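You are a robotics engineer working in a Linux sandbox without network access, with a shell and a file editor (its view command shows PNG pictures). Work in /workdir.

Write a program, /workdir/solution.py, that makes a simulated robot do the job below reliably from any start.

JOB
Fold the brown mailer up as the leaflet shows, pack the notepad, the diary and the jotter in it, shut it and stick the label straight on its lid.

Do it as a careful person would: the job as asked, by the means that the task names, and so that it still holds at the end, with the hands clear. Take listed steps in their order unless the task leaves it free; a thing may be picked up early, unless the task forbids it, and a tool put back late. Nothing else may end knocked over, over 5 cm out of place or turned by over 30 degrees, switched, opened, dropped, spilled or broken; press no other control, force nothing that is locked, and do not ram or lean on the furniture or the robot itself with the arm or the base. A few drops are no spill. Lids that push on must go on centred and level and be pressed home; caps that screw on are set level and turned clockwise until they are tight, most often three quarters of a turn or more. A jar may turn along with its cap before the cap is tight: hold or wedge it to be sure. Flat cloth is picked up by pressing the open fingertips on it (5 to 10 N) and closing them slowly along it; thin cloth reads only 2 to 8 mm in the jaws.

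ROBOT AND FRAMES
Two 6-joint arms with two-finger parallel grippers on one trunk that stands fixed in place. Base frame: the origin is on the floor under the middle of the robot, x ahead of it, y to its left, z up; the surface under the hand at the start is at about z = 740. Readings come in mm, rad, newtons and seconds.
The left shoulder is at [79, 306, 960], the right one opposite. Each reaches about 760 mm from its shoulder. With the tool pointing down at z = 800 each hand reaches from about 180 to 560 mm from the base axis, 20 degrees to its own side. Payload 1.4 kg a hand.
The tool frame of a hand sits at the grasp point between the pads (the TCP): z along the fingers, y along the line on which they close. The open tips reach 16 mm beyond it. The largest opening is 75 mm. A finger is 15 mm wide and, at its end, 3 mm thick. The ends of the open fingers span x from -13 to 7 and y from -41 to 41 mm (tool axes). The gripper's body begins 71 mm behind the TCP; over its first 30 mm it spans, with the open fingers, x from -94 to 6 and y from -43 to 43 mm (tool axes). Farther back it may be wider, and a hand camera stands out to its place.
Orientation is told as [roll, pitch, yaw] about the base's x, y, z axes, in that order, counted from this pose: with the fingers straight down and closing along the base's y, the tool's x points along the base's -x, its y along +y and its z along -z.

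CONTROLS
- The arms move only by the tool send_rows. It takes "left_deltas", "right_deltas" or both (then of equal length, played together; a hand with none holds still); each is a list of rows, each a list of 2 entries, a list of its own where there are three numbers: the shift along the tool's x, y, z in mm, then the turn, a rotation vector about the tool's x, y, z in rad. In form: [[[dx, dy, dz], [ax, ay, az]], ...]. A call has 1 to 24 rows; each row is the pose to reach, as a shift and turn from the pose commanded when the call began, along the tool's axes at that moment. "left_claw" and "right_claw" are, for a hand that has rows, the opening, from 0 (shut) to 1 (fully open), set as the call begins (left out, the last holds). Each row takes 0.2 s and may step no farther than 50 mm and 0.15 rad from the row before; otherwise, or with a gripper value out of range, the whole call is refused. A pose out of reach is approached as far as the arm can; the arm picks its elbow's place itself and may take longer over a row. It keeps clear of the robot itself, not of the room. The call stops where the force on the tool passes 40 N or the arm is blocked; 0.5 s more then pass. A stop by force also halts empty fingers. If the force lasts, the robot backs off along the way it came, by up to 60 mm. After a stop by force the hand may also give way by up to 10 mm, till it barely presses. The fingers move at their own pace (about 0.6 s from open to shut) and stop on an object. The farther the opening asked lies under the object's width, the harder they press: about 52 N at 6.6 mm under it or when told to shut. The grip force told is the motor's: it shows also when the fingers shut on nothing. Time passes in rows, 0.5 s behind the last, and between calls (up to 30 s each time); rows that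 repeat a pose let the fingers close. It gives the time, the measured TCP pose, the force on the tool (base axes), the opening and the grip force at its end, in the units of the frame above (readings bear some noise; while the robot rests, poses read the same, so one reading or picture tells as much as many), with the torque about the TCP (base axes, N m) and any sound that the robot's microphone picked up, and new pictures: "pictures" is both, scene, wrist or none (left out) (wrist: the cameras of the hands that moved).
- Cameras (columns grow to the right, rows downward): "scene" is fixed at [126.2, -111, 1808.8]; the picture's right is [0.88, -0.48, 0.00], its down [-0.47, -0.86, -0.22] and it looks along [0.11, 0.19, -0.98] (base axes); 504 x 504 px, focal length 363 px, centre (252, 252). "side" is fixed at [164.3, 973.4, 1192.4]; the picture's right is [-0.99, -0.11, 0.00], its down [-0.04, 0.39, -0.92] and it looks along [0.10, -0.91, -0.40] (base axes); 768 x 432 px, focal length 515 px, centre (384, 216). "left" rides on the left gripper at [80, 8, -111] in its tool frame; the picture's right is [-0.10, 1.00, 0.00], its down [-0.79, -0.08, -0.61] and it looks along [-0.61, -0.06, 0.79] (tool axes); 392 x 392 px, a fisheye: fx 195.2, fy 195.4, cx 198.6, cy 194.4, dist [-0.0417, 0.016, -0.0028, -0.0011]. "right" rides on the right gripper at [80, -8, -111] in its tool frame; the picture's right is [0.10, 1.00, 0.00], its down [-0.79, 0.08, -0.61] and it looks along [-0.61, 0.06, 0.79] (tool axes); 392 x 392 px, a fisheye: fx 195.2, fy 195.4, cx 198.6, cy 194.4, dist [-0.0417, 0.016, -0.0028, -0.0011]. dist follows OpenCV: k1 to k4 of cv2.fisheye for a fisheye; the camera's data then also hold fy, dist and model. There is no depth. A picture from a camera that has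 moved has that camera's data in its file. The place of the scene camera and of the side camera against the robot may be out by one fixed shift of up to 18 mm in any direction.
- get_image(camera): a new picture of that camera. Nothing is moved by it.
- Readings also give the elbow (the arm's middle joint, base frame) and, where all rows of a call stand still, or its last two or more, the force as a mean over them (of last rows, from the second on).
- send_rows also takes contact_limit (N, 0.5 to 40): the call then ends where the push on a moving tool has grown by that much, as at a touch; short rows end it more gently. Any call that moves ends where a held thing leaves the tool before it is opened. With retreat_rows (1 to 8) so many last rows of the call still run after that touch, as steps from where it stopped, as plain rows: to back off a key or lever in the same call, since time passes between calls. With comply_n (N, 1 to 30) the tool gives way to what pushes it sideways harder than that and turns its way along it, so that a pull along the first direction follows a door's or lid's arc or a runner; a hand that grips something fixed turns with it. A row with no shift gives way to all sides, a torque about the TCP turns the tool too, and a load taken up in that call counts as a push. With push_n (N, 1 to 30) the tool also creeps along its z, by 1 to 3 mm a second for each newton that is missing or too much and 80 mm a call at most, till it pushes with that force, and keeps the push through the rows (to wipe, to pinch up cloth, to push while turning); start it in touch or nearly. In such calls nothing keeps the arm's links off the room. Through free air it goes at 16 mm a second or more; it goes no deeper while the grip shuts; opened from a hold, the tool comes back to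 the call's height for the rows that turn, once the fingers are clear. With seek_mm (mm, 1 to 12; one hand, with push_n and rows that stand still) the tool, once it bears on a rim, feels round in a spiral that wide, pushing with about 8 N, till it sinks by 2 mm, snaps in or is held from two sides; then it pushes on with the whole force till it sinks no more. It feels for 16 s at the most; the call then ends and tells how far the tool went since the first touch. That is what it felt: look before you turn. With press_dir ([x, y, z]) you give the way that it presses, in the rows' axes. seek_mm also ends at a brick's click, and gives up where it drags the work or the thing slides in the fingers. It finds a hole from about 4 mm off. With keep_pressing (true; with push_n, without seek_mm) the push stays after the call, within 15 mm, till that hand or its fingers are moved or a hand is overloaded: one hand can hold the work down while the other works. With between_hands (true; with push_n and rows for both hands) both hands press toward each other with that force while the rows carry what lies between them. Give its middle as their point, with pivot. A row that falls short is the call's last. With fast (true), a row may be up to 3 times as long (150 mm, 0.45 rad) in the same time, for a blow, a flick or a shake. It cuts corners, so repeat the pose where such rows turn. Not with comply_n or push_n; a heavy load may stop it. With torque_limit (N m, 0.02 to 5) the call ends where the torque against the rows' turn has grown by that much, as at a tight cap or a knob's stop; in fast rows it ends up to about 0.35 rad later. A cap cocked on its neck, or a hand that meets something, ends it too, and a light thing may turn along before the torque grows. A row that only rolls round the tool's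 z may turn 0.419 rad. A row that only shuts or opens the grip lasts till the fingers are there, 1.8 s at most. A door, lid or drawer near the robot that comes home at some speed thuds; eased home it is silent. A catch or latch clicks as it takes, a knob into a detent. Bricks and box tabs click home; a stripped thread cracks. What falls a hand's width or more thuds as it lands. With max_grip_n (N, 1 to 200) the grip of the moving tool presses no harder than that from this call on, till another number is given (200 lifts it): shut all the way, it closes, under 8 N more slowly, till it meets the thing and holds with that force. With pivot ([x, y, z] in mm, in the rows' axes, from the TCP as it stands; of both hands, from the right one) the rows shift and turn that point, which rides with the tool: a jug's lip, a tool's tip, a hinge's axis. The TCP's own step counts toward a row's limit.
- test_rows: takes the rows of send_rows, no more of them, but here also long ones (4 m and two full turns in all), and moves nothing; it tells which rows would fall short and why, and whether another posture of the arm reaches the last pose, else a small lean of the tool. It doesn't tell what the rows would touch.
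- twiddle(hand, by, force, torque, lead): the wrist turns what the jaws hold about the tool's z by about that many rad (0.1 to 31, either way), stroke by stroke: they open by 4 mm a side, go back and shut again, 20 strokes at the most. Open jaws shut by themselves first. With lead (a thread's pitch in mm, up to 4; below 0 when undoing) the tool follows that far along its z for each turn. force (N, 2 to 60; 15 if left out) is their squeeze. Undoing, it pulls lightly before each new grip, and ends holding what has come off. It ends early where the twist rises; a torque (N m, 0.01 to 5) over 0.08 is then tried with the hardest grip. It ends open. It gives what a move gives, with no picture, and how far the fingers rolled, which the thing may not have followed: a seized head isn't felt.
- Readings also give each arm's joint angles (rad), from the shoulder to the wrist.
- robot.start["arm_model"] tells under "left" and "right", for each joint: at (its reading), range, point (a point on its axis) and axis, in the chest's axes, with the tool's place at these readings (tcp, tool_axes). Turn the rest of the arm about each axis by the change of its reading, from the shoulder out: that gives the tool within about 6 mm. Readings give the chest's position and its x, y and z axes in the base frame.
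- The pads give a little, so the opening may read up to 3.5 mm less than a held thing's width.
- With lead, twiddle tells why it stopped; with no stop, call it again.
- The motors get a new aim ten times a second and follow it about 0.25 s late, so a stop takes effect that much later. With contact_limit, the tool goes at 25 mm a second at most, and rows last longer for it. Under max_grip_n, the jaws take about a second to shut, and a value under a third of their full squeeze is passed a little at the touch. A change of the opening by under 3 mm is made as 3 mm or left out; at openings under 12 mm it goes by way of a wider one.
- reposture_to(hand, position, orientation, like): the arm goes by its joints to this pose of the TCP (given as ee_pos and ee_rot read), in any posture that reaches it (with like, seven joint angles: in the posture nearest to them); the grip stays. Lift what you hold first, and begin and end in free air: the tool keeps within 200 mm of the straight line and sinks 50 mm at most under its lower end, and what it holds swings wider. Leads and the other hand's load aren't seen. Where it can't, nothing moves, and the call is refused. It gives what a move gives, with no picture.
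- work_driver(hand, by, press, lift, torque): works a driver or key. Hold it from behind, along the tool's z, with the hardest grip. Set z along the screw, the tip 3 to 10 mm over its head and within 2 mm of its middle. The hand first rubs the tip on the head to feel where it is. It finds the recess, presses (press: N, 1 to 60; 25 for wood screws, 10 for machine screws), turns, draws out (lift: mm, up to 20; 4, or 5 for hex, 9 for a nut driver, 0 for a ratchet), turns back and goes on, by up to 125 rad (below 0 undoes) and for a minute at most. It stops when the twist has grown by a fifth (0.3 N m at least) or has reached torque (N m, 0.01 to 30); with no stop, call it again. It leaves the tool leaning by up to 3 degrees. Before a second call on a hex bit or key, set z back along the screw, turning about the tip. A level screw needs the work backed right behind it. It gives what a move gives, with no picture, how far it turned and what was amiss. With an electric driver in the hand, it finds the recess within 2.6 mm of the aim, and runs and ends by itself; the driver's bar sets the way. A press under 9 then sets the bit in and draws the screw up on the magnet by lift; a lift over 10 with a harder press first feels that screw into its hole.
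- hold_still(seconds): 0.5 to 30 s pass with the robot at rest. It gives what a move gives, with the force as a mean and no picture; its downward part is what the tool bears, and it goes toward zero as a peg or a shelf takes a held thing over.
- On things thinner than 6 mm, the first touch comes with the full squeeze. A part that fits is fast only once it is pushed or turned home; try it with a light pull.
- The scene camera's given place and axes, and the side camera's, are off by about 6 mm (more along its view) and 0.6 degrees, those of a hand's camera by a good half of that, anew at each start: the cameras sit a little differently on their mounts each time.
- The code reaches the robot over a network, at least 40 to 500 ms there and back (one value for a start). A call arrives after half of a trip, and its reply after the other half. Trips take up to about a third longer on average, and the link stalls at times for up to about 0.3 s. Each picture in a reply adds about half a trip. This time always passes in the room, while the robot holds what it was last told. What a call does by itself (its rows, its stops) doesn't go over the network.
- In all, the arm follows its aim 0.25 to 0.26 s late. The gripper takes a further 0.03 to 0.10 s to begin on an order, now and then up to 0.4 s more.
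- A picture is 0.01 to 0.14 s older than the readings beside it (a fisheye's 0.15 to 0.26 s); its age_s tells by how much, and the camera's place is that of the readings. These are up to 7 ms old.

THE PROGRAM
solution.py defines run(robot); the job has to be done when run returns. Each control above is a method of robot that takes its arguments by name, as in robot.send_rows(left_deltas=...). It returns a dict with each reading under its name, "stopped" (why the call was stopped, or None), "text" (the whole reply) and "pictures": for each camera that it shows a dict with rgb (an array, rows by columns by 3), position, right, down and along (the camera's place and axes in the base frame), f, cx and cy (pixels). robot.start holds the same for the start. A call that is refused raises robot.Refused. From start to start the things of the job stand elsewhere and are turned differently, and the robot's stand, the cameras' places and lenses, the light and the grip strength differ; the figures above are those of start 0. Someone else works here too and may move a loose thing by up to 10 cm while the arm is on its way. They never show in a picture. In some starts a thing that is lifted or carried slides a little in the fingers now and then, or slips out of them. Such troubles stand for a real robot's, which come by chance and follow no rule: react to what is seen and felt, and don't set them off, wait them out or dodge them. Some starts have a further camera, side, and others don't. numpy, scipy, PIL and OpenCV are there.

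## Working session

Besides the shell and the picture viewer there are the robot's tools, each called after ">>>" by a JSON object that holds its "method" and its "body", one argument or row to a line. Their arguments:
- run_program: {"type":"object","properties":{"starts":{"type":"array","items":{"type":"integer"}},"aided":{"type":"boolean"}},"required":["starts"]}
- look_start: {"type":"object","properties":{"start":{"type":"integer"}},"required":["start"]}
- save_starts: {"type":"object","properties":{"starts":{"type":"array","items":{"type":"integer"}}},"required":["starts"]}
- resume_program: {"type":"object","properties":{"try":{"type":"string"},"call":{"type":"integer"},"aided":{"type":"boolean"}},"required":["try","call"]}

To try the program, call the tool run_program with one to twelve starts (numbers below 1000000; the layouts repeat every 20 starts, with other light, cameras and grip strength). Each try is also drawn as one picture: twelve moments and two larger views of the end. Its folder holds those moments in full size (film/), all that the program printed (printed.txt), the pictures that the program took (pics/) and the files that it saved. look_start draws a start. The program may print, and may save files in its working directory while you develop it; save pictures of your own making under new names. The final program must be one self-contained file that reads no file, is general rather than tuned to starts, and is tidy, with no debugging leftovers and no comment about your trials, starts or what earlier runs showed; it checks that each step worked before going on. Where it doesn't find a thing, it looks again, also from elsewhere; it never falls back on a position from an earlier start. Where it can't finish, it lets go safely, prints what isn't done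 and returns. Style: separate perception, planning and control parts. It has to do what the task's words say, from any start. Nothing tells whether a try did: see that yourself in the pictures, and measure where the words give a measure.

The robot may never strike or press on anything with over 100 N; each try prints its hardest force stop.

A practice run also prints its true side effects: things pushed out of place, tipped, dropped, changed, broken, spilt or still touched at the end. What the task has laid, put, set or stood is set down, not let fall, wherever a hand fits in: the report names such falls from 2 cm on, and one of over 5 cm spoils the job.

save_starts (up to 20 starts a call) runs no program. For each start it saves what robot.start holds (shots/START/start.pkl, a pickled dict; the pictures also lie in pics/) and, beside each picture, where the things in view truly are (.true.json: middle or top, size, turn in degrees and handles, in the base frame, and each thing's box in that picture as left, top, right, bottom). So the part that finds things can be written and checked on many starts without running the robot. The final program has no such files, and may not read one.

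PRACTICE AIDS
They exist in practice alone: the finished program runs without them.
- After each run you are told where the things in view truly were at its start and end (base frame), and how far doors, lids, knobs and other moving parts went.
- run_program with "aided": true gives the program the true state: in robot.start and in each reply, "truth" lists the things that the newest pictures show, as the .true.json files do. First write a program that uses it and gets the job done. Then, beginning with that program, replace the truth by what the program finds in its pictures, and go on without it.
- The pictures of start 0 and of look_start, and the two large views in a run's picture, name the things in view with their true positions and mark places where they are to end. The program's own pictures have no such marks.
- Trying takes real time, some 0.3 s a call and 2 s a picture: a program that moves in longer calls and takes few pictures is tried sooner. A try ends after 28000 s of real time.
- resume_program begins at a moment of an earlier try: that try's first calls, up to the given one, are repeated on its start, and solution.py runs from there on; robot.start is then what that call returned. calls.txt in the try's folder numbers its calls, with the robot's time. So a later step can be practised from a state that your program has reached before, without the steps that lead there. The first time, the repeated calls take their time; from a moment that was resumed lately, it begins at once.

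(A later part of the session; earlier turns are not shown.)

```bash
cd /workdir && sed -n 1,270p src/h_folder.py
```

```text
SPLAYED_EAR = -41.0     # the angle to which the table bends the front ears back when their wall is overfolded


class BoxFolder(Worker):
    """Folds the flat blank up into an open box.

    A crease keeps only about half of the angle that it is bent by, so the panels are overfolded, and one hand
    holds the box while the other works.
    """

    def place_blank(self, tolerances=((10, 4), (10, 4), (12, 5), (16, 7), (20, 10))):
        """Drag the blank until it stands where its walls are raised, closely if that can be had."""
        stations = Stations(self.scene)
        for tolerance in tolerances:
            if self.stands_at(stations.raising, *tolerance):
                return
            self.drag(stations.route(self.box), (np.clip(350 - self.box.p[0], 0, 40), 145, CARD))
        raise Failed("the blank does not slide into place")

    def keep_in_place(self):
        self.place_blank([(30, 12)] * 3)

    def raise_back_wall(self):
        def attempt():
            self.fold("left wing", 9, LEFT, lambda: self.pry_wing(LEFT), {"left wing": 12}, tries=5)
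            self.swing_lid_up(LEFT)

        self.fold("back", 32, LEFT, attempt, {"back": 45, "left wing": 14, "lid": 0})

    def raise_front_wall(self):
        def attempt():
            if not self.folds["tilt"]:
                self.keep_in_place()
            self.tip_back(LEFT)
            self.folds["tilt"] = likely = self.folds["back"] - 2
            self.scene.locate()
            self.folds["tilt"] = (self.folds["tilt"] + likely) / 2
            self.catch_front_wall(RIGHT)
            self.bend_front_wall(RIGHT, Stations(self.scene).folding)

        def raised():
            return self.folds["front"] > 40 and self.folds["tilt"] < 15

        if not raised():
            self.repeat("the front wall does not stay up", RIGHT, attempt, raised, {"front": 52, "tilt": 0})
        self.folds.update({f"{hand} front ear": SPLAYED_EAR for hand in HANDS})
        self.fold("front", 74, LEFT, lambda: self.overfold_front_wall(LEFT), {"front": 85}, tries=2)

    def fold_ears(self):
        def attempt():
            if hand == LEFT:
                self.hold_down(RIGHT)
            else:
                self.hold_front_wall(LEFT)
            self.fold_ear(hand, wall)

        for hand in HANDS:
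            for wall in ("front", "back"):
                self.fold(f"{hand} {wall} ear", 60, hand, attempt, {f"{hand} {wall} ear": 88, wall: self.folds[wall]})

    def fold_right_wall(self):
        station, watched = Stations(self.scene).folding, ("back", "left wing")
        if "right outer" not in self.scene.locked:
            if not self.stands_at(station, 30, 14):
                self.hold_front_wall(LEFT)
                self.carry(LEFT, station)
                self.scene.locate()
            if not self.flap_is_up(RIGHT):
                self.repeat("the right flap does not stay up", RIGHT, lambda: self.raise_side(RIGHT),
                            lambda: self.flap_is_up(RIGHT), {"right outer": 40, "back": self.folds["back"]})
            self.hold_floor(RIGHT)
            if self.pinches(LEFT):
                self.let_go(LEFT)
            self.travel(LEFT, self.aim(LEFT, (-30, 180, 170), (-45, 10, 40)))
            self.scene.locate({name: self.folds[name] for name in watched})
            self.repeat("the lid is not caught", LEFT, lambda: self.take_lid(LEFT), lambda: self.folds["back"] > 78
                        and self.pinches(LEFT), {"back": 88, "lid": 2, "left wing": 3})
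            self.steady_lid(LEFT)
            self.lift_off([RIGHT], 120)
            self.beside_flap(RIGHT)
            self.steady_lid(LEFT)
            self.lock_side(RIGHT, 5)
            self.press([RIGHT], 10)
            self.release_lid(LEFT)
        self.scene.locate({"back": 85, "left wing": 0})

    def fold_left_wall(self):
        stations = Stations(self.scene)
        self.hold_side_wall(RIGHT)
        if "left outer" not in self.scene.locked:
            if self.flap_is_up(LEFT):
                self.press([RIGHT], 20)
                self.beside_flap(LEFT)
            else:
                self.under_flap(LEFT, stations.rolling)
            self.lock_side(LEFT, 0)
            self.let_go(LEFT, 30, 80)
            self.scene.locate({"back": 90})
        self.carry(RIGHT, stations.packing)
        watched = {f"{hand} {crease}": LOCKED_SIDE[crease] for hand in HANDS for crease in ("outer", "inner")}
        self.scene.locate(watched)
        if min(self.folds[name] for name in watched) < 80:
            raise Failed("a side wall has sprung open")
        self.scene.lock({"front": 90.0, "back": 90.0, **watched})
        for hand in HANDS:
            self.press_home(hand)
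            self.step_aside(hand)

    def start_over(self, creases):
        """A lid that is let go would push the box away by the hand, so the floor is held meanwhile."""
        if self.pinches(LEFT) and self.here(LEFT)[0] > 20:
            with suppress(Blocked):
                self.back_off(RIGHT)
                self.hold_floor(RIGHT)
                self.release_lid(LEFT)
        super().start_over(creases)

    # ---- Back wall -----------------------------------------------------------

    def pry_wing(self, hand):
        """Lift the lid's wing off the table by the friction of one fingertip pushed against its edge."""
        rig, holder, turn = self.rig, OTHER[hand], (0, 5, 15)
        radius, preload, out, up = 48.5, 9.0, vec(0, 1, 0), vec(0, 0, 1)
        self.keep_in_place()
        held = (0, 10, 20) + vec(0, 1, 1) * np.interp(self.box.p[1], (40, 130), (0, 12))
        rig.move({holder: self.aim(holder, (165, 50, 50), held),
                  hand: self.aim(hand, (180, 160, 50), turn, point=OUTER_PAD)}, claws={hand: FULL_OPENING, holder: 0}, rest=1)
        self.hold(holder, (165, 50, CARD), held, 22)
        self.scene.locate()
        self.touch({hand: self.aim(hand, (180, 152, 0), turn, point=OUTER_PAD)})
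        start = self.here(hand)
        start[1] = 144
        rig.move(self.braced(hand, [self.aim(hand, start, turn, -push * out - 3.5 * up, OUTER_PAD) for push in (5, 5, preload)]),
                 speed=10, rest=1)
        crease, aims = self.here(hand) - radius * out, []
        for rise in np.r_[0, 0, np.cumsum(np.minimum(np.linspace(0.8, 5, 40), 3.0))][:25]:
            _, radial, tangent = rx(min(np.degrees(rise / radius), 55)).T
            aims.append(self.aim(hand, crease + radius * radial, turn,
                                 -preload * radial + 2 * min(rise / 6, 1) * tangent, OUTER_PAD))
        rig.move(self.braced(hand, aims))
        away = self.aim(hand, crease + (radius + 18) * radial, turn, point=OUTER_PAD)
        rig.move(self.braced(hand, [aims[-1].relaxed(), away]), speed=100)
        self.lift_off([holder], 60)

    def on_lid(self, hand, angle, radius, v, turn, moment=0.0, gap=1.5, point=TIP, roll=False):
        """A fingertip on the lid's outer face while the back wall stands at this angle; the hand may roll with it."""
        radial, _, tangent = ry(-angle).T
        aim = self.aim(hand, vec(59, v, CARD / 2) + radius * radial - gap * tangent, turn, moment / radius * tangent, point)
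        aim.R = aim.R @ rz(roll * SIDE[hand] * min(angle, 90))
        return aim

    def swing_lid_up(self, hand):
        """Slip a finger under the raised wing and on under the lid, and swing lid and back wall up together."""
        rig, holder, flat, held = self.rig, OTHER[hand], (0, 0, 60), (-90, 22, 25)
        self.keep_in_place()
        spot = max(-42, 295 - self.box.p[0]), 0
        rig.move({hand: self.aim(hand, (185, 165, 40), flat, point=OUTER_PAD), holder: self.aim(holder, (*spot, 50), held)},
                 claws={hand: FULL_OPENING, holder: 0})
        self.hold(holder, (*spot, CARD), held, 22)
        rig.move({hand: [self.aim(hand, place, flat, point=OUTER_PAD) for place in ((185, 160, 6), (185, 135, 5))]}, speed=50)
        rig.move(self.braced(hand, [self.aim(hand, (185, v, 5), flat, force, OUTER_PAD) for v, force in (
            (115, (0, -2, 1)), (98, (0, -2.5, 1.5)), (82, (0, -2.5, 1.5)))]), speed=30, rest=1)
        rig.move(self.braced(hand, [
            self.on_lid(hand, angle, radius, v, flat, moment, point=OUTER_PAD, roll=True) for angle, radius, moment, v in (
                (8, 125, 250, 82), (15, 123, 400, 82), (30, 120, 420, 82), (45, 118, 420, 82), (60, 116, 420, 82),
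                (75, 116, 420, 82), (90, 116, 400, 82), (107, 116, 380, 82), (90, 120, 200, 82), (70, 124, 50, 82),
                (50, 128, 0, 82), (42, 128, 0, 175))]), speed=100, rest=1)
        self.lift_off([holder], 60)

    # ---- Front wall ----------------------------------------------------------

    def wall(self, name, angle, tilt=0.0):
        """The frame in which the front or back wall, at this crease angle, stands upright."""
        return panel_poses({name: angle}, tipped(self.box, tilt))[name] @ panel_poses({name: 90})[name].inv()

    def tip_back(self, hand):
        """Press the raised lid down, so that the floor and the front wall rise off the table."""
        turn = (-90, 25, 35)
        self.rig.move({hand: [self.aim(hand, (60, 200, 160), (-45, 10, 45)), self.aim(hand, (0, 170, 175), turn),
                              self.aim(hand, (10, 60, 175), turn)],
                       OTHER[hand]: self.aim(OTHER[hand], (-50, 260, 170), (-90, 20, 15))})
        self.rig.move({hand: [self.on_lid(hand, angle, 175, 60, turn, gap=-4) for angle in (85, 68, 50, 35, 22)]},
                      speed=120, rest=1)

    def catch_front_wall(self, hand):
        frame, turn = self.wall("front", self.folds["front"], self.folds["tilt"]), (-90, -10, 20)
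        self.rig.move({hand: self.aim(hand, (-59, 70, 85), turn, frame=frame)}, claws={hand: 52})
        self.rig.move({hand: self.aim(hand, (-59, 60, 34), turn, frame=frame)}, speed=80, rest=1)
        self.rig.grip(hand, 0, 8, max_grip_n=30)
        if not self.pinches(hand):
            raise Blocked("the front wall is not caught")

    def bend_front_wall(self, hand, goal):
        """Crease the pinched front wall by pressing the floor back onto the table, and take the blank to the goal."""
        rig, other, turn, tilt = self.rig, OTHER[hand], (-90, 0, 20), self.folds["tilt"]
        rig.move({other: [self.by(other, rig[other].aim, (0, 60, 40)), self.aim(other, (60, 250, 150), (-60, 10, 40))]})
        rig.move({hand: [self.aim(hand, (-59, 60, 34), (-90, -10 * (1 - s), 20), (0, 0, -2 - 5 * s),
                                  frame=self.wall("front", 100 * s, tilt * (1 - s))) for s in (0.4, 0.7, 1.0)]}, speed=80, rest=1)
        self.scene.locate({"front": 99, "tilt": 0})
        grip = vec(-59, *self.here(hand)[1:])
        rig.move({hand: [self.aim(hand, grip + (0, 0, 2), turn, frame=self.box.toward(goal, s)) for s in (0, 0.5, 1)]
                  + [self.aim(hand, grip, turn, (0, 0, -3), frame=goal)]}, speed=80, rest=1)
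        self.scene.box = goal
        self.scene.locate({"front": 90})
        rig.move({hand: self.aim(hand, grip, turn, (0, 0, -2), frame=self.wall("front", 60))})
        self.let_go(hand)

    def hold_down(self, hand):
        """Keep a fingertip pressed on the floor, clear of the front wall's swing."""
        turn = (-90, 0, 42)
        if not self.rig[hand].aim.force.any():
            self.travel(hand, self.aim(hand, (-10, 80, 100), turn), claws={hand: 0})
            self.rig.move({hand: self.aim(hand, (25, 55, 50), turn)})
            self.hold(hand, (25, 55, CARD), turn, 18)

    def shove(self, hand, shift):
        """Slide the box by the fingertip that holds it down."""
        self.press([hand], 6)
        self.slide({hand: [self.rig[hand].aim.place + shift]})
        self.press([hand], 18)
        self.scene.box = Pose(shift) @ self.box
        self.scene.locate()

    def overfold_front_wall(self, hand):
        """Press the front wall nearly flat, so that it springs back to upright; the other hand stays on the floor."""
        rig = self.rig

        def on(angle, moment=0.0, gap=2.0, turn=(0, 0, 25)):
            backward, _, tangent = ry(angle).T
            radius = np.interp(angle, (110, 145), (40, 46))
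            return self.aim(hand, vec(-59, 24, CARD / 2) - radius * backward - gap * tangent, turn,
                            moment / radius * (tangent + np.interp(angle, (115, 145), (0.3, 0.18)) * backward))

        under = (-85, 25, 25)
        self.hold_down(OTHER[hand])
        rig.move({hand: self.aim(hand, (-80, 130, 150), (-45, 10, 25))}, claws={hand: 0})
        for _ in range(3):
            rig.move({hand: [self.aim(hand, place, under) for place in ((-112, 44, 100), (-112, 24, 26))]})
            rig.move(self.braced(hand, [on(*step) for step in (
                (48, 0, 14, under), (62, 50, 6, under), (80, 180, 5, (-85, 20, 25)), (98, 260, 5, (-60, 10, 25)),
                (115, 320, 5, (-25, 0, 25)), (132, 420, 4))]), speed=80, rest=1)
            rig.move(self.braced(hand, [on(*step) for step in ((145, 750), (157, 1050), (164, 1300))]), speed=80, rest=2)
            slipped = self.here(hand)[0] < -32
            rig.move(self.braced(hand, [on(*step) for step in (
                (160, 600), (145, 400, 3), (125, 250, 5), (105, 80, 10), (90, 0, 25), (90, 0, 45))]), speed=80)
            rig.move({hand: self.aim(hand, (-100, 90, 100), (20, 0, 15))})
            if not slipped:
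                break
            self.scene.locate()

    def on_front_wall(self, hand, angle, force=NO_FORCE, rise=0.0, at=(36, 34)):
        return self.aim(hand, (-59, at[0], at[1] + rise), (-90, 0, 42), force, frame=self.wall("front", angle))

    def hold_front_wall(self, hand):
        """Keep the front wall pinched upright; the other hand steadies the floor until it is."""
        other = OTHER[hand]
        if not self.pinches(hand):
            self.hold_down(other)
            if self.box.p[0] < 345:
                self.shove(other, vec(375 - self.box.p[0], 0, 0))
            self.repeat("the front wall is not caught", hand, lambda: self.take_front_wall(hand),
                        lambda: self.pinches(hand), {"front": 90})
            self.lift_off([other], 90)
            self.rig.move({other: self.aim(other, (-40, 200, 130), (20, 5, 20))})
            self.scene.locate({"back": self.folds["back"]})

    def take_front_wall(self, hand):
        rig, angle = self.rig, self.folds["front"]
```

```bash
cd /workdir && sed -n 271,530p src/h_folder.py
```

```text
        rig.move({hand: [self.aim(hand, (-40, 130, 130), (-45, 10, 35)), self.on_front_wall(hand, angle, rise=50)]},
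                 claws={hand: 30})
        rig.move({hand: self.on_front_wall(hand, angle)}, speed=80, rest=1)
        rig.grip(hand, 0, 7, max_grip_n=45)
        rig.move({hand: [self.on_front_wall(hand, angle, (0, 0, -8)), self.on_front_wall(hand, 90, (0, 0, -8))]}, rest=1)

    # ---- Ears ----------------------------------------------------------------

    def on_ear(self, hand, wall, angle, push=0.0):
        """A fingertip on the outer face of the ear of the front or back wall."""
        s, t = (1 if wall == "back" else -1), np.radians(angle)
        radial, tangent = vec(-s * np.sin(t), np.cos(t), 0), vec(-s * np.cos(t), -np.sin(t), 0)
        lean = self.box.inv() @ self.wall(wall, self.folds[wall] - np.interp(angle, (90, 170), (0, 3.5 + 3.5 * s)))
        if wall == "back":
            turn = (0, np.interp(angle, (0, 95, 120), (10, 20, 22)), np.interp(angle, (20, 70, 160), (45, 38, 15)))
            gap = np.interp(angle, (0, 90, 150), (6, 2, 6))
        else:
            turn = (50, np.interp(angle, (-40, 0), (0, 5)), np.interp(angle, (-40, 95), (10, 25)))
            gap = 5
        return self.aim(hand, lean(vec(59 * s, 105, 32) + 39 * radial - gap * tangent), turn, push * lean.R @ tangent)

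    def fold_ear(self, hand, wall):
        start = 0.0 if wall == "back" else SPLAYED_EAR
        if wall == "back":
            lean = self.box.inv() @ self.wall(wall, self.folds[wall])
            behind = [np.maximum(lean(place), (0, 0, 5.5)) for place in ((80, 144, 76), (78, 144, 40))]
            behind = [self.aim(hand, place, (0, 12, 45)) for place in behind]
            approach = [self.by(hand, behind[0], shift) for shift in ((-10, 45, 110), (0, 36, 36))]
        else:
            behind = [self.on_ear(hand, wall, start - 22)]
            approach = [self.by(hand, behind[0], (0, 0, 70))]
        swing = [self.on_ear(hand, wall, angle, np.interp(angle - start, (0, 30, 100, 170), (0, 1.0, 1.6, 2.2)))
                 for angle in np.linspace(start, 176 if wall == "back" else 160, 9)]
        self.rig.move({hand: approach}, claws={hand: 0})
        self.rig.move({hand: behind + swing}, speed=100, rest=1)
        back = [self.on_ear(hand, wall, angle) for angle in (145, 125, 105, 85, 65)]
        self.rig.move({hand: back + [self.by(hand, back[-1], (0, 30, 70))]}, speed=100, rest=1)

    # ---- Side walls ----------------------------------------------------------

    def on_side(self, hand, angles, radius, u, turn, moment=0.0, drag=0.0, gap=4.5, point=TIP):
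        """A fingertip on the inner wall's outer face, at the angles of the side's three creases."""
        place = vec(u, 108.2, CARD / 2)
        for angle, length in zip(np.cumsum(angles), (58.1, 6.9, radius)):
            _, radial, tangent = rx(angle).T
            place = place + length * radial
        force = moment / (radius + (65 if angles[1] < 10 else 7)) * (tangent + drag * radial)
        return self.aim(hand, place - gap * tangent, turn, force, point)

    def raise_side(self, hand):
        """The other hand lifts the box by its front wall, so that a finger gets under the side flap and swings it up."""
        rig, holder, low = self.rig, OTHER[hand], (0, 8, 37)
        self.hold_front_wall(holder)
        at = self.here(holder)[1:]
        rig.move({holder: self.on_front_wall(holder, 90, at=at)})
        rig.move({hand: [self.aim(hand, (-30, 240, 130), low), self.aim(hand, (-30, 240, 48), low)],
                  holder: self.on_front_wall(holder, 90, (0, 0, 1), rise=75, at=at)}, speed=120, rest=1)
        rig.move({hand: self.aim(hand, (-30, 196, 46), low)}, speed=80)
        swing = [self.on_side(hand, (angle, 0, 0), 34, u, turn, moment) for angle, u, turn, moment in (
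            (30, -28, low, 200), (45, -24, low, 220), (65, -20, (0, 14, 40), 260), (88, -15, (0, 20, 35), 330))]
        rig.move({hand: swing[0], holder: self.on_front_wall(holder, 90, rise=-1, at=at)}, speed=80)
        rig.move({hand: swing[0], holder: self.on_front_wall(holder, 90, (0, 0, -18), at=at)}, rest=1)
        rig.move(self.braced(hand, swing), speed=100, rest=1)
        away = [self.aim(hand, (-22, 235, 85), low), self.aim(hand, (-22, 220, 170), low)]
        rig.move(self.braced(hand, [aim.relaxed() for aim in swing[:0:-1]] + away), rest=1)

    def hold_floor(self, hand):
        turn = (0, 28, 20)
        self.rig.move({hand: [self.aim(hand, (-15, 130, 140), turn), self.aim(hand, (-11, 50, 90), turn)]}, claws={hand: 0})
        self.hold(hand, (-11, 50, CARD), turn, 18)

    def astride_lid(self, hand, angle, radius, v, opening, force=NO_FORCE):
        """The fork about the lid's side edge, its rear finger at the lid's outer face."""
        aim = self.on_lid(hand, angle, radius, v, (0, 0, 60), point=fingertip(opening), roll=True)
        slant = np.interp(self.box.p[1], (30, 150), (0, 22)) * np.interp(angle, (30, 85), (1, 0))
        return Aim(aim.place, rz(slant) @ aim.R, self.box.R @ force, aim.point)

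    def take_lid(self, hand):
        """Pinch the lid from the side and hold the back wall upright by it; its raised wing must fit in the fork."""
        rig, start = self.rig, self.folds["back"] - 9
        wide = np.interp(self.folds[f"{hand} wing"], (16, 34), (56, FULL_OPENING))
        rig.move({hand: [self.aim(hand, (60, 200, 170), (-30, 0, 50)), self.astride_lid(hand, start, 122, 175, wide)]},
                 claws={hand: wide})
        rig.move({hand: self.astride_lid(hand, start, 120, 80, wide)}, speed=100)
        rig.move(self.braced(hand, [self.astride_lid(hand, angle, 108, 80, wide, push * ry(-angle)[:, 2])
                                    for angle, push in ((start + 12, 0.5), (75, 2), (90, 3))]), speed=100)
        rig.move({hand: [self.astride_lid(hand, 90, 108, 80, opening, (-3, 0, 0)) for opening in (wide / 2, 3)]},
                 claws={hand: 0}, rest=5, max_grip_n=50)
        if not self.pinches(hand) or self.here(hand)[1] > 95:
            raise Blocked("the lid is not caught")
        rig.move({hand: self.astride_lid(hand, 90, 108, 80, 3, (-5, 0, -22))}, rest=1)

    def steady_lid(self, hand):
        """Keep the back wall from leaning outward; that would lift its ear under the side wall's top."""
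        lag = self.here(hand)[0] - 56
        if lag > 1.5:
            self.rig.move({hand: self.by(hand, self.rig[hand].aim, (-lag, 0, 0))}, speed=40, rest=1)

    def release_lid(self, hand):
        """Let the lid go, and on the way out bend its raised wing back out of the side flap's way."""
        rig = self.rig
        rig.move({hand: rig[hand].aim.relaxed()}, rest=1)
        rig.grip(hand, 40)
        aim = rig[hand].aim
        rig.move({hand: [self.by(hand, aim, shift) for shift in ((0, 48, 10), (42, 48, 10), (42, 80, 10))]
                  + [self.aim(hand, (60, 190, 150), (-45, 10, 45))]}, speed=100, rest=1)

    def beside_flap(self, hand):
        """Bring the fingertips to the outer side of the raised flap, and see on the way how it stands."""
        turn = (0, 10, 42)
        self.rig.move({hand: [self.aim(hand, place, turn) for place in ((-25, 200, 150), (-15, 228, 95))]}, claws={hand: 0})
        self.scene.locate({f"{hand} outer": self.folds[f"{hand} outer"]})
        self.rig.move({hand: self.aim(hand, (-12, 218, np.interp(self.curl(hand), (20, 90), (64, 120))), turn)})

    def curl(self, hand):
        """By how much the inner wall is already rolled against the outer one."""
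        return self.folds[f"{hand} top"] + self.folds[f"{hand} inner"]

    def flap_is_up(self, hand):
        """Whether a fingertip can get at the flap's outer face."""
        return self.folds[f"{hand} outer"] + self.curl(hand) / 3 > 25

    def side_stands(self, hand):
        return self.folds[f"{hand} outer"] > 80 and self.curl(hand) > 160

    def lock_side(self, hand, pull):
        """Roll the side flap over the ears, click its tabs into the floor and keep hold of it.

        A click may go unheard, so a wall that stands by itself after it was levered in is pressed home and counts too.
        """
        upright = (0, np.interp(self.box.p[0], (372, 390), (22, 30)), 0)
        for _ in range(3):
            clicks, before = self.rig.clicks + 2, {crease: self.folds[crease] for crease in on_the(hand, SPRUNG_SIDE)}
            try:
                if self.side_stands(hand):
                    self.hold_side_wall(hand)
                elif self.curl(hand) < 50:
                    self.roll_side(hand, upright, pull)
                else:
                    self.fork_side(hand, upright, pull)
                levered = self.lever_in(hand, upright, clicks)
                heard = levered and self.rig.clicks >= clicks
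                if not heard:
                    self.leave_side(hand, upright)
            except Blocked:
                levered = heard = False
                self.back_off(hand)
            if not heard:
                self.scene.locate(before, on_the(hand, STANDING_SIDE), on_the(hand, SPRUNG_SIDE))
            if not heard and levered and self.side_stands(hand):
                self.press_home(hand)
                self.scene.locate(on_the(hand, STANDING_SIDE), on_the(hand, SPRUNG_SIDE))
            if heard or levered and self.side_stands(hand):
                self.scene.lock(on_the(hand, LOCKED_SIDE))
                return self.hold_side_wall(hand)
            self.beside_flap(hand)
        raise Failed(f"the {hand} wall does not click into the floor")

    def roll_side(self, hand, upright, pull):
        """Swing the flap up and roll its inner wall over the ears with one finger, the other waiting outside."""
        rig, finger, start, lean = self.rig, fingertip(-60), self.folds[f"{hand} outer"], upright[1]

        def on(angles, radius, turn, *push, point=finger):
            outer, top, inner = angles
            curl = max(self.curl(hand), top + inner)
            top = min(curl - inner, 90)
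            return self.on_side(hand, (max(outer, start), top, curl - top), radius, -12, turn, *push, point=point)

        rig.move(self.braced(hand, [on((0, 0, 0), 42, (0, 10, 42), 60, point=TIP),
                                    on((62, 0, 0), 30, (0, 20, 42), 180, point=TIP)], 0.6, pull), speed=80)
        rig.move(self.braced(hand, [on((88, 3, 3), 22, (0, 28, 35), 300, 0, 4.5)], 0.6, pull), claws={hand: 60}, rest=1)
        rig.move(self.braced(hand, [
            on((90, 25, 12), 22, (0, lean, 25), 220, 0.3, 4), on((90, 50, 14), 22, (0, lean, 15), 240, 0.3, 3),
            on((90, 75, 16), 20, (0, lean, 5), 250, 0.4, 2), on((90, 90, 20), 18, upright, 260, 0.4, 1.5),
            self.aim(hand, (-8, 75, 32), upright, (0, 2, -3), finger), self.aim(hand, (-8, 76, 25), upright, (0, 2, -2), finger)],
            0.6, pull), speed=50, rest=1)

    def fork_side(self, hand, upright, pull):
        """Take a flap that is curled already in the open fork: one finger raises it, the other rolls it down inside."""
        rig, start, narrow = self.rig, max(self.folds[f"{hand} outer"], 20), 42

        def on(angle, push, opening=FULL_OPENING, turn=(0, 15, 42), radius=44, down=0.0):
            _, radial, tangent = rx(angle).T
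            return self.aim(hand, vec(-12, 108.2, CARD / 2) + radius * radial - 3 * tangent, turn,
                            push * tangent - (0, 0, down), fingertip(opening))

        under = on(start - 12, 0)
        rig.move({hand: [self.by(hand, under, (0, 45, 50)), under]}, claws={hand: FULL_OPENING}, speed=100)
        rig.move(self.braced(hand, [on(angle, 5) for angle in np.linspace(start, 90, 4)], 0.6, pull), speed=80, rest=1)
        rig.move(self.braced(hand, [on(90, 5, narrow)], 0.6, pull), claws={hand: narrow}, rest=2)
        rig.move(self.braced(hand, [on(90, 4, narrow, upright, 40, 3), on(90, 2, narrow, upright, 24, 3)], 0.6, pull),
                 speed=50, rest=1)

    def lever_in(self, hand, upright, clicks):
        """Squeeze the rolled wall and lean the hand over it, which shears the tabs down into their slots.

        If they have overshot the slots, a swing from the opposite lean sweeps them along the floor till they drop in.
        Tells whether the wall was in the fingers.
        """
        rig = self.rig

        def leaning(lean, place, force=NO_FORCE):
            return self.aim(hand, place - vec(0, 0.5, 0) * max(lean, 0), (*upright[:2], lean), force)

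        rig.move({hand: leaning(0, (-8, 105, 22))}, claws={hand: 0}, rest=5, max_grip_n=200)
        if not self.pinches(hand, 3):
            return False
        grip = self.here(hand)
        for lean in (0, -16, -23):
            if not lean or rig.clicks < clicks:
                rig.move({hand: leaning(lean, grip, (0, 0, -16))}, rest=2)
        for start in (18, 22, 22):
            if rig.clicks < clicks:
                self.press([hand], 2)
                rig.move({hand: leaning(start, (-4, 108, 28))}, claws={hand: 23}, rest=1)
                rig.grip(hand, 0, 5)
            for leans in ((start, 2), (-16,)):
                if rig.clicks < clicks:
                    rig.move({hand: [leaning(lean, grip, (3, 0, -16)) for lean in leans]}, rest=2)
        return True

    def leave_side(self, hand, upright):
        """Let the rolled wall go without drawing its tabs up."""
        rig = self.rig
        self.press([hand], 2)
        rig.grip(hand, rig[hand].width + 18)
        rig.move({hand: [self.aim(hand, place, upright) for place in ((-8, 104, 25), (-22, 103, 78), (-35, 130, 130))]},
                 speed=100, rest=1)

    def press_home(self, hand):
        """Push the tabs of a standing wall all the way into their slots, from above."""
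        turn = (-85, 8, 0)
        self.travel(hand, self.aim(hand, (-8, 105, 120), turn), claws={hand: 0})
        self.hold(hand, (-5, 101, 61), turn, 23)
        self.rig.grip(hand, 0, 2)
        self.lift_off([hand], 60)

    def under_flap(self, hand, goal):
        """The other hand tilts the box by its finished wall, so that a finger gets under the flat flap."""
        rig, holder, low, turn = self.rig, OTHER[hand], (0, 10, 45), (0, 25, 0)
        grip = self.here(holder)

        def held(roll, force=NO_FORCE):
            frame = self.box @ about(vec(0, -110 * SIDE[hand], 0), rx(SIDE[hand] * roll))
            return self.aim(holder, grip, turn, force, frame=frame)

        rig.move({holder: held(0)})
        self.scene.box = goal
        rig.move({holder: [held(0, (0, 0, -2)), held(15, (0, 0, -4))],
                  hand: [self.aim(hand, (-12, 250, 150), low), self.aim(hand, (-12, 245, 50), low)]}, claws={hand: 0}, rest=1)
        rig.move({hand: self.aim(hand, (-12, 198, 46), low)}, speed=80)
        rig.move({hand: self.on_side(hand, (30, 0, 0), 34, -12, low, 200), holder: held(0, (0, 0, -20))}, speed=60, rest=1)
        self.folds[f"{hand} outer"] = 30.0
```

```bash
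cd /workdir && cat src/i_packer.py src/j_lid.py src/k_label.py
```

```text
class Packer(Worker):
    """Slides the books out of the mailer's way and, later, stacks them in it; the left hand does both."""

    def others(self, book, among=BOOKS):
        return [self.scene.books[name] for name in among if name != book]

    def grasp(self, book, among=BOOKS):
        return plan_grasp(self.rig[LEFT].model, self.scene.books[book], self.others(book, among))

    def sight(self, book, among, pictures=None):
        """Find a book again, searching for it if need be; tells whether it lay where it was thought to be."""
        books = self.scene.books
        before = books[book]
        found = find_book(pictures, book) if pictures else None
        for point in (before.p, *((x, y, before.p[2]) for x, y in ((450, 330), (300, 330), (560, 230), (430, 480)))):
            if not found:
                pictures = self.look_at(LEFT, vec(*point))
                found = find_book(pictures, book)
        if not found:
            raise Failed(f"the {book} is not found")
        books[book] = found
        for other in among:
            if other != book and np.linalg.norm(books[other].p - found.p) < 220:
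                books[other] = find_book(pictures, other) or books[other]
        return np.linalg.norm(found.p - before.p) < 12 and abs(wrap(found.yaw - before.yaw, 180)) < 10

    def make_room(self):
        scene, stations = self.scene, Stations(self.scene)

        def room(points, at_goal=True):
            return stations.room_for_books(self.box, points) if at_goal else clearance(BLANK_PATCHES, [self.box], points)

        for least in [10] * 7 + [0] * 3:
            books = [b for b in BOOKS if room(footprint(scene.books[b], BOOK)) < least or not self.grasp(b)]
            if not books:
                return
            self.slide_one(books, BOOKS, room)
        raise Failed("the books cannot be got out of the way")

    def slide_one(self, books, among, room):
        """Slide the one of these books that has the freest way; one that lies far out is first raked nearer."""
        scene, model = self.scene, self.rig[LEFT].model
        for book in books:
            if rake := plan_rake(model, scene.books[book]):
                return self.slide_book(book, among, *rake)
        book, way, R = choose_slide(model, {b: scene.books[b] for b in among}, books, scene.table, room)
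        if not book:
            raise Failed(f"the {books[0]} is out of reach")
        self.slide_book(book, among, way, R)

    def slide_book(self, book, among, way, R, offset=np.zeros(3)):
        """Take a book along a way by the fingertips, which press on it this far from the middle of its top."""
        books = self.scene.books
        if not self.sight(book, among):
            return
        top = Aim(books[book].p + offset, R)
        try:
            self.travel(LEFT, top.shifted((0, 0, 50)), claws={LEFT: 0})
            self.touch({LEFT: top})
            self.press([LEFT], 7)
            self.slide({LEFT: [vec(x, y, self.rig[LEFT].aim.place[2]) for x, y, _ in way + offset]})
            self.lift_off([LEFT], 50)
        except Blocked:
            self.back_off(LEFT)
        books[book] = Pose(way[-1], books[book].R)
        self.sight(book, among)

    def pack(self):
        for layer in range(self.scene.packed, len(BOOKS)):
            book = BOOKS[layer]
            self.keep_box_in_place()
            for _ in range(4):
                try:
                    self.stow(self.fetch(book, BOOKS[layer:]), layer)
                except Blocked:
                    self.set_down()
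                if self.lies_packed(book, layer):
                    break
            else:
                raise Failed(f"the {book} does not get into the mailer")
            self.scene.packed += 1

    def fetch(self, book, among):
        """Pick a book up; gives the hand's lean."""
        rig = self.rig
        self.sight(book, among)
        for _ in range(6):
            grasp = self.grasp(book, among)
            if not grasp:
                self.slide_one([book], among, lambda points, _: clearance([patch(-70, 70, -120, 150)], [self.box], points))
                continue
            self.travel(LEFT, book_aim(*grasp, 110), claws={LEFT: FULL_OPENING})
            if self.sight(book, among, self.scene.look(LEFT)):
                break
        else:
            raise Failed(f"the {book} cannot be taken")
        pose, lean = grasp
        seen = self.scene.books[book]
        pose = Pose(seen.p, pose.R @ rz(wrap(seen.yaw - pose.yaw, 180)))
        rig.move({LEFT: book_aim(pose, lean, 26)}, rest=1)
        rig.move({LEFT: book_aim(pose, lean, 4)}, speed=30, rest=1)
        rig.grip(LEFT, 0, 6, max_grip_n=45)
        if abs(rig[LEFT].width - BOOK[1]) > 6:
            raise Blocked(f"the {book} is not between the fingers")
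        rig.move({LEFT: book_aim(pose, lean, 44)}, speed=60)
        return lean

    def in_box(self, lean, u, v, z, force=NO_FORCE):
        """The hand with a book across the box, tilted so that the gripper keeps off the upright lid."""
        return Aim(self.box((u, v, z)), self.box.R @ ry(-8) @ rz(-90) @ hand_axes(0, lean, 0), force, BOOK_GRIP)

    def stow(self, lean, layer):
        rig, rest = self.rig, 8 + BOOK[2] * layer
        self.travel(LEFT, self.in_box(lean, -15, 215, 46))
        self.scene.locate()
        rig.move({LEFT: [self.in_box(lean, *place, 100) for place in ((-15, 200), (-15, 60), (-8, 0))]}, speed=150, rest=1)
        rig.move({LEFT: self.in_box(lean, 0, 0, rest + 26)}, speed=80)
        rig.move({LEFT: [self.in_box(lean, 0, 0, rest + 1), self.in_box(lean, 0, 0, rest, (0, 0, -2))]}, speed=25, rest=1)
        rig.grip(LEFT, 63, 2)
        rig.move({LEFT: [self.in_box(lean, 0, 0, rest + 4), self.in_box(lean, -12, 0, 95)]}, speed=80)
        rig.move({LEFT: self.in_box(lean, -20, 20, 125)}, rest=1)

    def set_down(self):
        """After a stop: put a book that is still held down below the hand, and clear the hand."""
        rig, arm = self.rig, self.rig[LEFT]
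        with suppress(Blocked):
            if abs(arm.width - BOOK[1]) < 6:
                rig.move({LEFT: arm.aim.shifted((0, 0, TABLE_Z + 2 - arm.aim.place[2]))}, speed=25, contact_limit=8)
        with suppress(Blocked):
            rig.grip(LEFT, 68)
        self.back_off(LEFT)

    def lies_packed(self, book, layer):
        inside = table_grid(6, (-24, 25), (-40, 41), CARD + BOOK[2] * (layer + 1))
        picture = self.scene.look(LEFT)[0]
        self.rig.move({LEFT: self.in_box(0, -25, 215, 130)}, rest=1)
        self.scene.locate()
        return picture.at(cover(picture, book), self.box(inside)).mean() > 0.3


class LidCloser(Worker):
    """Folds the lid's tuck flap and wings and shuts the lid with all three inside."""

    def fold_flaps(self):
        self.scene.locate({"lid": self.folds["lid"]})
        self.keep_box_in_place()
        self.repeat("the lid is not caught", LEFT, lambda: self.pinch_lid(LEFT),
                    lambda: self.pinches(LEFT) or self.pinches(LEFT, 2))
        self.fold("tuck", 60, RIGHT, lambda: self.fold_tuck(RIGHT), {"tuck": 74})
        for hand in (RIGHT, LEFT):
            self.repeat(f"the {hand} wing does not fold", hand, lambda: self.fold_wing(hand), lambda: self.pinches(hand, 2))
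            self.folds[f"{hand} wing"] = 172.0
            self.leave_lid(OTHER[hand])
        self.leave_lid(LEFT)
        self.scene.locate({"left wing": 102, "right wing": 102, "tuck": self.folds["tuck"], "lid": 1})

    def shut(self):
        def attempt():
            self.hold_rim(LEFT)
            self.swing_lid_down(RIGHT)
            self.let_go(LEFT, 0, 60)

        self.fold("lid", 82, RIGHT, attempt, {"lid": 90})
        self.scene.lock(dict.fromkeys(("lid", "tuck", "left wing", "right wing"), 90.0))

    def at_lid_edge(self, hand, u, v, force=NO_FORCE, opening=0.0, z=106):
        """The fork from the side at the upright lid, closing along u, its webs turned away from the tuck flap."""
        return self.aim(hand, (u, v, z), (90, 0, 48), force, fingertip(opening))

    def pinch_lid(self, hand):
        rig = self.rig
        self.travel(hand, self.at_lid_edge(hand, 30, 200, z=160), claws={hand: 40})
        rig.move({hand: [self.at_lid_edge(hand, 57, 165, z=130), self.at_lid_edge(hand, 58, 80)]}, speed=120)
        rig.grip(hand, 0, 5, max_grip_n=200)
        rig.move({hand: self.at_lid_edge(hand, 58, 80, (0, 0, -12))}, rest=1)

    def fold_tuck(self, hand):
        """Crease the tuck flap and swing it over with one finger.

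        It is left short of square, for it is its spring against the front wall that keeps the lid shut.
        """
        rig, hinge, opening = self.rig, vec(59, 0, 173.5), 64

        def on(angle, push, gap, radius):
            backward, _, radial = ry(-angle).T
            return self.aim(hand, hinge + (0, -5, 0) + radius * radial + gap * backward, (-90, 0, 45), -push * backward,
                            fingertip(-opening))

        def held(angle, radius=20):
            return self.aim(hand, hinge + (0, -5, radius), (-90, 0, 32), frame=self.box @ about(hinge, ry(-angle)))

        self.travel(hand, self.aim(hand, (20, 150, 230), (-90, 10, 50)), claws={hand: 45})
        if self.folds["tuck"] < 25:
            rig.move({hand: self.aim(hand, (50, 40, 245), (-90, 5, 45))})
            rig.move({hand: held(0)}, speed=100)
            rig.grip(hand, 0, 4, max_grip_n=200)
            rig.move({hand: [held(angle) for angle in (30, 60, 82)]}, rest=1)
            rig.move({hand: held(45)})
            rig.grip(hand, 30, 2)
        rig.move({hand: [held(45, 70), self.by(hand, on(45, 0, 25, 34), (0, 10, 25))]}, claws={hand: opening})
        rig.move(self.braced(hand, [on(*step) for step in (
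            (45, 0, 14, 34), (50, 3, 4, 34), (75, 7, 3, 32), (100, 7.5, 2, 30), (125, 7.5, 2, 30))]), speed=60, rest=1)
        back = [on(*step) for step in ((100, 2, 4, 30), (70, 0, 8, 32), (45, 0, 25, 34))]
        rig.move(self.braced(hand, back + [self.by(hand, back[-1], (0, 30, 25))]), speed=100, rest=1)

    def fold_wing(self, hand):
        """Swing the wing round with one finger, then squeeze it flat on the lid and keep hold of both."""
        rig, opening = self.rig, 64

        def on(angle, push, gap):
            backward, radial, _ = rz(angle).T
            u, v, _ = vec(59, 97.5, 0) + np.interp(angle, (0, 50, 140), (35, 32, 29)) * radial + gap * backward
            return self.at_lid_edge(hand, u, v, -push * backward, opening)

        if rig[hand].aim.force.any():
            self.leave_lid(hand)
        elif self.here(hand)[2] > 170:
            rig.move({hand: self.aim(hand, (20, 170, 215), (-60, 5, 45))})
        self.travel(hand, self.at_lid_edge(hand, 20, 190, opening=opening, z=150), claws={hand: opening})
        rig.move({hand: [self.at_lid_edge(hand, 80, v, opening=opening, z=z) for v, z in ((168, 125), (134, 106))]}, speed=120)
        rig.move(self.braced(hand, [on(*step) for step in (
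            (0, 0, 8), (25, 3.5, 4), (50, 4.5, 2), (75, 4.5, 2), (100, 4, 2), (125, 3.5, 2), (140, 3, 2))]), speed=80, rest=1)
        rig.move(self.braced(hand, [self.at_lid_edge(hand, 56, 72)]), claws={hand: 0}, rest=5, max_grip_n=200)
        rig.move({hand: self.at_lid_edge(hand, 56, 72, (0, 0, -8))}, rest=1)

    def leave_lid(self, hand):
        self.rig.move({hand: self.rig[hand].aim.relaxed()})
        self.rig.move({hand: [self.at_lid_edge(hand, 42, 78), self.at_lid_edge(hand, 38, 100),
                              self.at_lid_edge(hand, 38, 165, z=135)]}, claws={hand: 64}, speed=120)

    def hold_rim(self, hand):
        self.rig.move({hand: [self.aim(hand, (10, 170, 130), (0, 0, 60)), self.aim(hand, (15, 103, 90), (0, 0, 64))]},
                      claws={hand: 0})
        self.hold(hand, (15, 102, 64), (0, 0, 64), 18)

    def swing_lid_down(self, hand):
        """Press the tuck flap against the wings, and take that corner down into the box wedged in the fork."""
        rig, hinge, start = self.rig, vec(59, 10, 59.5), max(self.folds["lid"], 0.0)

        def lean(lid):
            return np.interp(lid, (25, 70), (0, 22))

        def on_tuck(lid, tuck, radius, gap, opening, push=0.0, slant=0.0, inward=25):
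            backward, _, radial = ry(-lid - tuck).T
            place = hinge + 114 * ry(-lid)[:, 2] + radius * radial + gap * backward
            return self.aim(hand, place, (-90, lean(lid), inward), push * ry(-lid - tuck - slant)[:, 2], fingertip(-opening))

        def on_lid(lid, forward, opening, push):
            backward, _, radial = ry(-lid).T
            return self.aim(hand, hinge + 70 * radial + 2 * backward, (-90, forward, 25), (0, 0, -push), fingertip(opening))

        self.travel(hand, self.aim(hand, (20, 190, 230), (-90, 0, 40)), claws={hand: 54})
        rig.move({hand: on_tuck(start, 35, 40, 15, 54, inward=35).shifted((0, 0, 20))})
        rig.move(self.braced(hand, [on_tuck(start, tuck, 40, gap, 54, push, 75) for tuck, gap, push in (
            (45, 10, 0), (70, 3, 2), (95, 2, 4.5), (118, 2, 5.5))]), speed=60, rest=1)
        rig.move(self.braced(hand, [on_tuck(lid, 116, min(40, 47 * np.cos(np.radians(lid - lean(lid))) - 2), 1.5, 42, 6, 32)
                                    for lid in np.linspace(start, 76, 8)]), claws={hand: 42}, speed=50, rest=1, loose=True)
        rig.move(self.braced(hand, [on_lid(82, 5, 50, 7)]), claws={hand: 50}, rest=1, loose=True)
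        rig.move(self.braced(hand, [on_lid(90, 0, FULL_OPENING, push) for push in (8, 16)]),
                 claws={hand: FULL_OPENING}, rest=1, loose=True)
        self.lift_off([hand], 90)


class Labeller(Worker):
    """Takes the label off its feeder with the right hand and sticks it on the lid."""

    VIEWS = (((60, 30, 140), (80, 0, 20)), ((100, 0, 150), (0, -10, 25)), ((75, 55, 140), (80, 5, 35)),
             ((100, 40, 150), (20, 0, 40)), ((85, 85, 140), (80, 8, 50)))
    HOLDING_TURNS = ((-30, 0, 35), (10, -10, 35), (45, -10, 35), (80, 0, 35), (45, -25, 25), (-30, 15, 45))

    def stick(self):
        if not self.scene.labelled:
            hold = self.prepare()
            try:
                self.take(hold)
                place = self.align(hold)
            except Blocked:
                self.put_back(hold)
                raise
            self.scene.labelled = True
            self.lay(hold, place)
        self.dab()
        self.inspect()

    def prepare(self):
        """Gives a hold in which the label can be both taken and laid, sliding the mailer where that needs it."""
        rig, scene = self.rig, self.scene
        for _ in range(4):
            self.step_aside(LEFT)
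            self.sight()
            holds = [hold for hold in label_holds(rig[RIGHT].model, scene) if rig.can_follow(RIGHT, hold.taking(scene.label))]
            for hold in holds:
                if self.can_lay(hold, self.box):
                    return hold
            for station, hold in product(label_stations(scene), holds):
                if all(self.can_lay(hold, station @ Pose((du, 0, 0), rz(turn))) for du, turn in ((-6, -4), (6, 4))):
                    self.drag([station], (0, 85, LABEL_PLACE.p[2]))
                    break
        raise Failed("the label is out of reach")

    def can_lay(self, hold, box):
        """Whether the right hand can lay the label so, with its wrist out of the left hand's room."""
        aims, feeder = hold.laying(box), Block(self.scene.feeder, FEEDER)
        return (box.yaw + hold.swing > -22 and feasible(self.rig[RIGHT].model, aims, 14, [feeder])
                and self.rig.can_follow(RIGHT, aims))

    def left_way(self, ways):
        """The first of these lists of aims that the left hand can follow beside the right one."""
        for aims in ways:
            if feasible(self.rig[LEFT].model, aims, 0) and self.rig.can_follow(LEFT, aims):
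                return aims
        raise Blocked("the left hand has no room beside the right")

    def sight(self):
        """Find the label again, from close above it."""
        scene = self.scene
        for _ in range(4):
            pictures = self.look_at(RIGHT, scene.label.p)
            found, drop = fit_label(pictures[0], find_label(pictures) or scene.label, on_feeder=True)
            moved = np.linalg.norm(found.p - scene.label.p) > 20
            scene.label = found
            if drop > 0.6 and not moved:
                return
        raise Failed("the label is not found")

    def take(self, hold):
        """Bring one finger under the label's overhanging end and close on it while rising."""
        rig, label = self.rig, self.scene.label
        self.travel(RIGHT, hold.aim(label, -60, 40, 40), claws={RIGHT: 40})
        rig.move({RIGHT: hold.aim(label, -54, -16, 40)}, speed=100)
        rig.move({RIGHT: hold.aim(label, hold.PINCH, -16, 40)}, speed=60, rest=1)
        rig.move({RIGHT: hold.aim(label, hold.PINCH + 1, -4, 16)}, claws={RIGHT: 16}, rest=2, max_grip_n=30)
        rig.move({RIGHT: hold.aim(label, hold.PINCH, 3)}, claws={RIGHT: 0}, rest=4)
        rig.move({RIGHT: [hold.aim(label, -33, 22), hold.aim(label, -40, hold.landing[1] + 15)]}, speed=60)

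    def put_back(self, hold):
        """After a failed try: open the fingers where the label was taken, in case that they hold it."""
        rig, label = self.rig, self.scene.label
        self.back_off(LEFT)
        self.step_aside(LEFT)
        if rig[RIGHT].width < 3:
            self.travel(RIGHT, hold.over(label, 20))
            rig.move({RIGHT: hold.descent(label)}, speed=40)
            rig.move({RIGHT: [hold.aim(label, -31, -6, 24), hold.aim(label, -58, -6, 24)]}, claws={RIGHT: 24}, speed=30)
        self.back_off(RIGHT)

    def align(self, hold):
        """Look at the label over the lid; gives the pose to lay it at, allowing for how it sits in the fingers."""
        self.travel(RIGHT, hold.over(self.box @ LABEL_PLACE, 33))
        self.travel(LEFT, self.aim(LEFT, (70, 150, 160), (45, 0, 35)), claws={LEFT: 0})
        self.travel(LEFT, *self.left_way([self.aim(LEFT, *view)] for view in self.VIEWS))
        self.scene.locate()
        meant = hold.carried(self.rig[RIGHT].pose)
        seen, drop = fit_label(*self.scene.look(LEFT), meant)
        if drop < 0.2:
            raise Blocked("the label is not in the fingers")
        slip = meant.inv() @ seen
        slip.p[0] = np.clip(slip.p[0], -8, 3)       # its sag makes this reading rough
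        return self.box @ LABEL_PLACE @ slip.inv()

    def lay(self, hold, place):
        """Lower the label onto the lid, far end first, and let it go while the left hand holds it down."""
        rig, spot = self.rig, LABEL_PLACE((20, 0, 0))
        with suppress(Blocked):
            rig.move({RIGHT: hold.over(place, 12)}, speed=80, rest=1)
            rig.move({RIGHT: hold.descent(place)}, speed=40, rest=1)
        with suppress(Blocked):
            above, down = self.left_way([self.aim(LEFT, spot + (0, 0, z), turn) for z in (45, 0)] for turn in self.HOLDING_TURNS)
            self.travel(LEFT, above)
            self.touch({LEFT: down})
            self.press([LEFT], 8)
        rig.move({RIGHT: hold.aim(place, -33, 6, 14)}, claws={RIGHT: 14}, rest=2)
        rig.move({RIGHT: [hold.aim(place, -45, 6, 14), hold.aim(place, -70, 10, 14)]}, speed=30, rest=1)
        rig.move({RIGHT: hold.aim(place, -60, 80, 14)})
        self.lift_off([LEFT], 45)

    def dab(self):
        """Press the label down from end to end."""
        for hand in HANDS:
            self.step_aside(hand)
        spots = [self.box(LABEL_PLACE((u, 0, 0))) for u in (0, -18, -36, 36)]
        R = plan_press(self.rig[LEFT].model, LEFT, spots)
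        if R is None:
            raise Failed("the label is out of reach")
        self.travel(LEFT, Aim(spots[0] + (0, 0, 50), R), claws={LEFT: 0})
        for spot in spots:
            self.touch({LEFT: Aim(spot, R)})
            self.press([LEFT], 6)
            self.lift_off([LEFT], 15)
        self.lift_off([LEFT], 90)

    def inspect(self):
        self.scene.locate({"lid": 90})
        meant = self.box @ LABEL_PLACE
        seen, drop = fit_label(*self.scene.look(LEFT), meant)
        if drop < 0.2 or abs(seen.yaw - meant.yaw) > 6:
            raise Failed("the label is not seen to lie straight on the lid")
```

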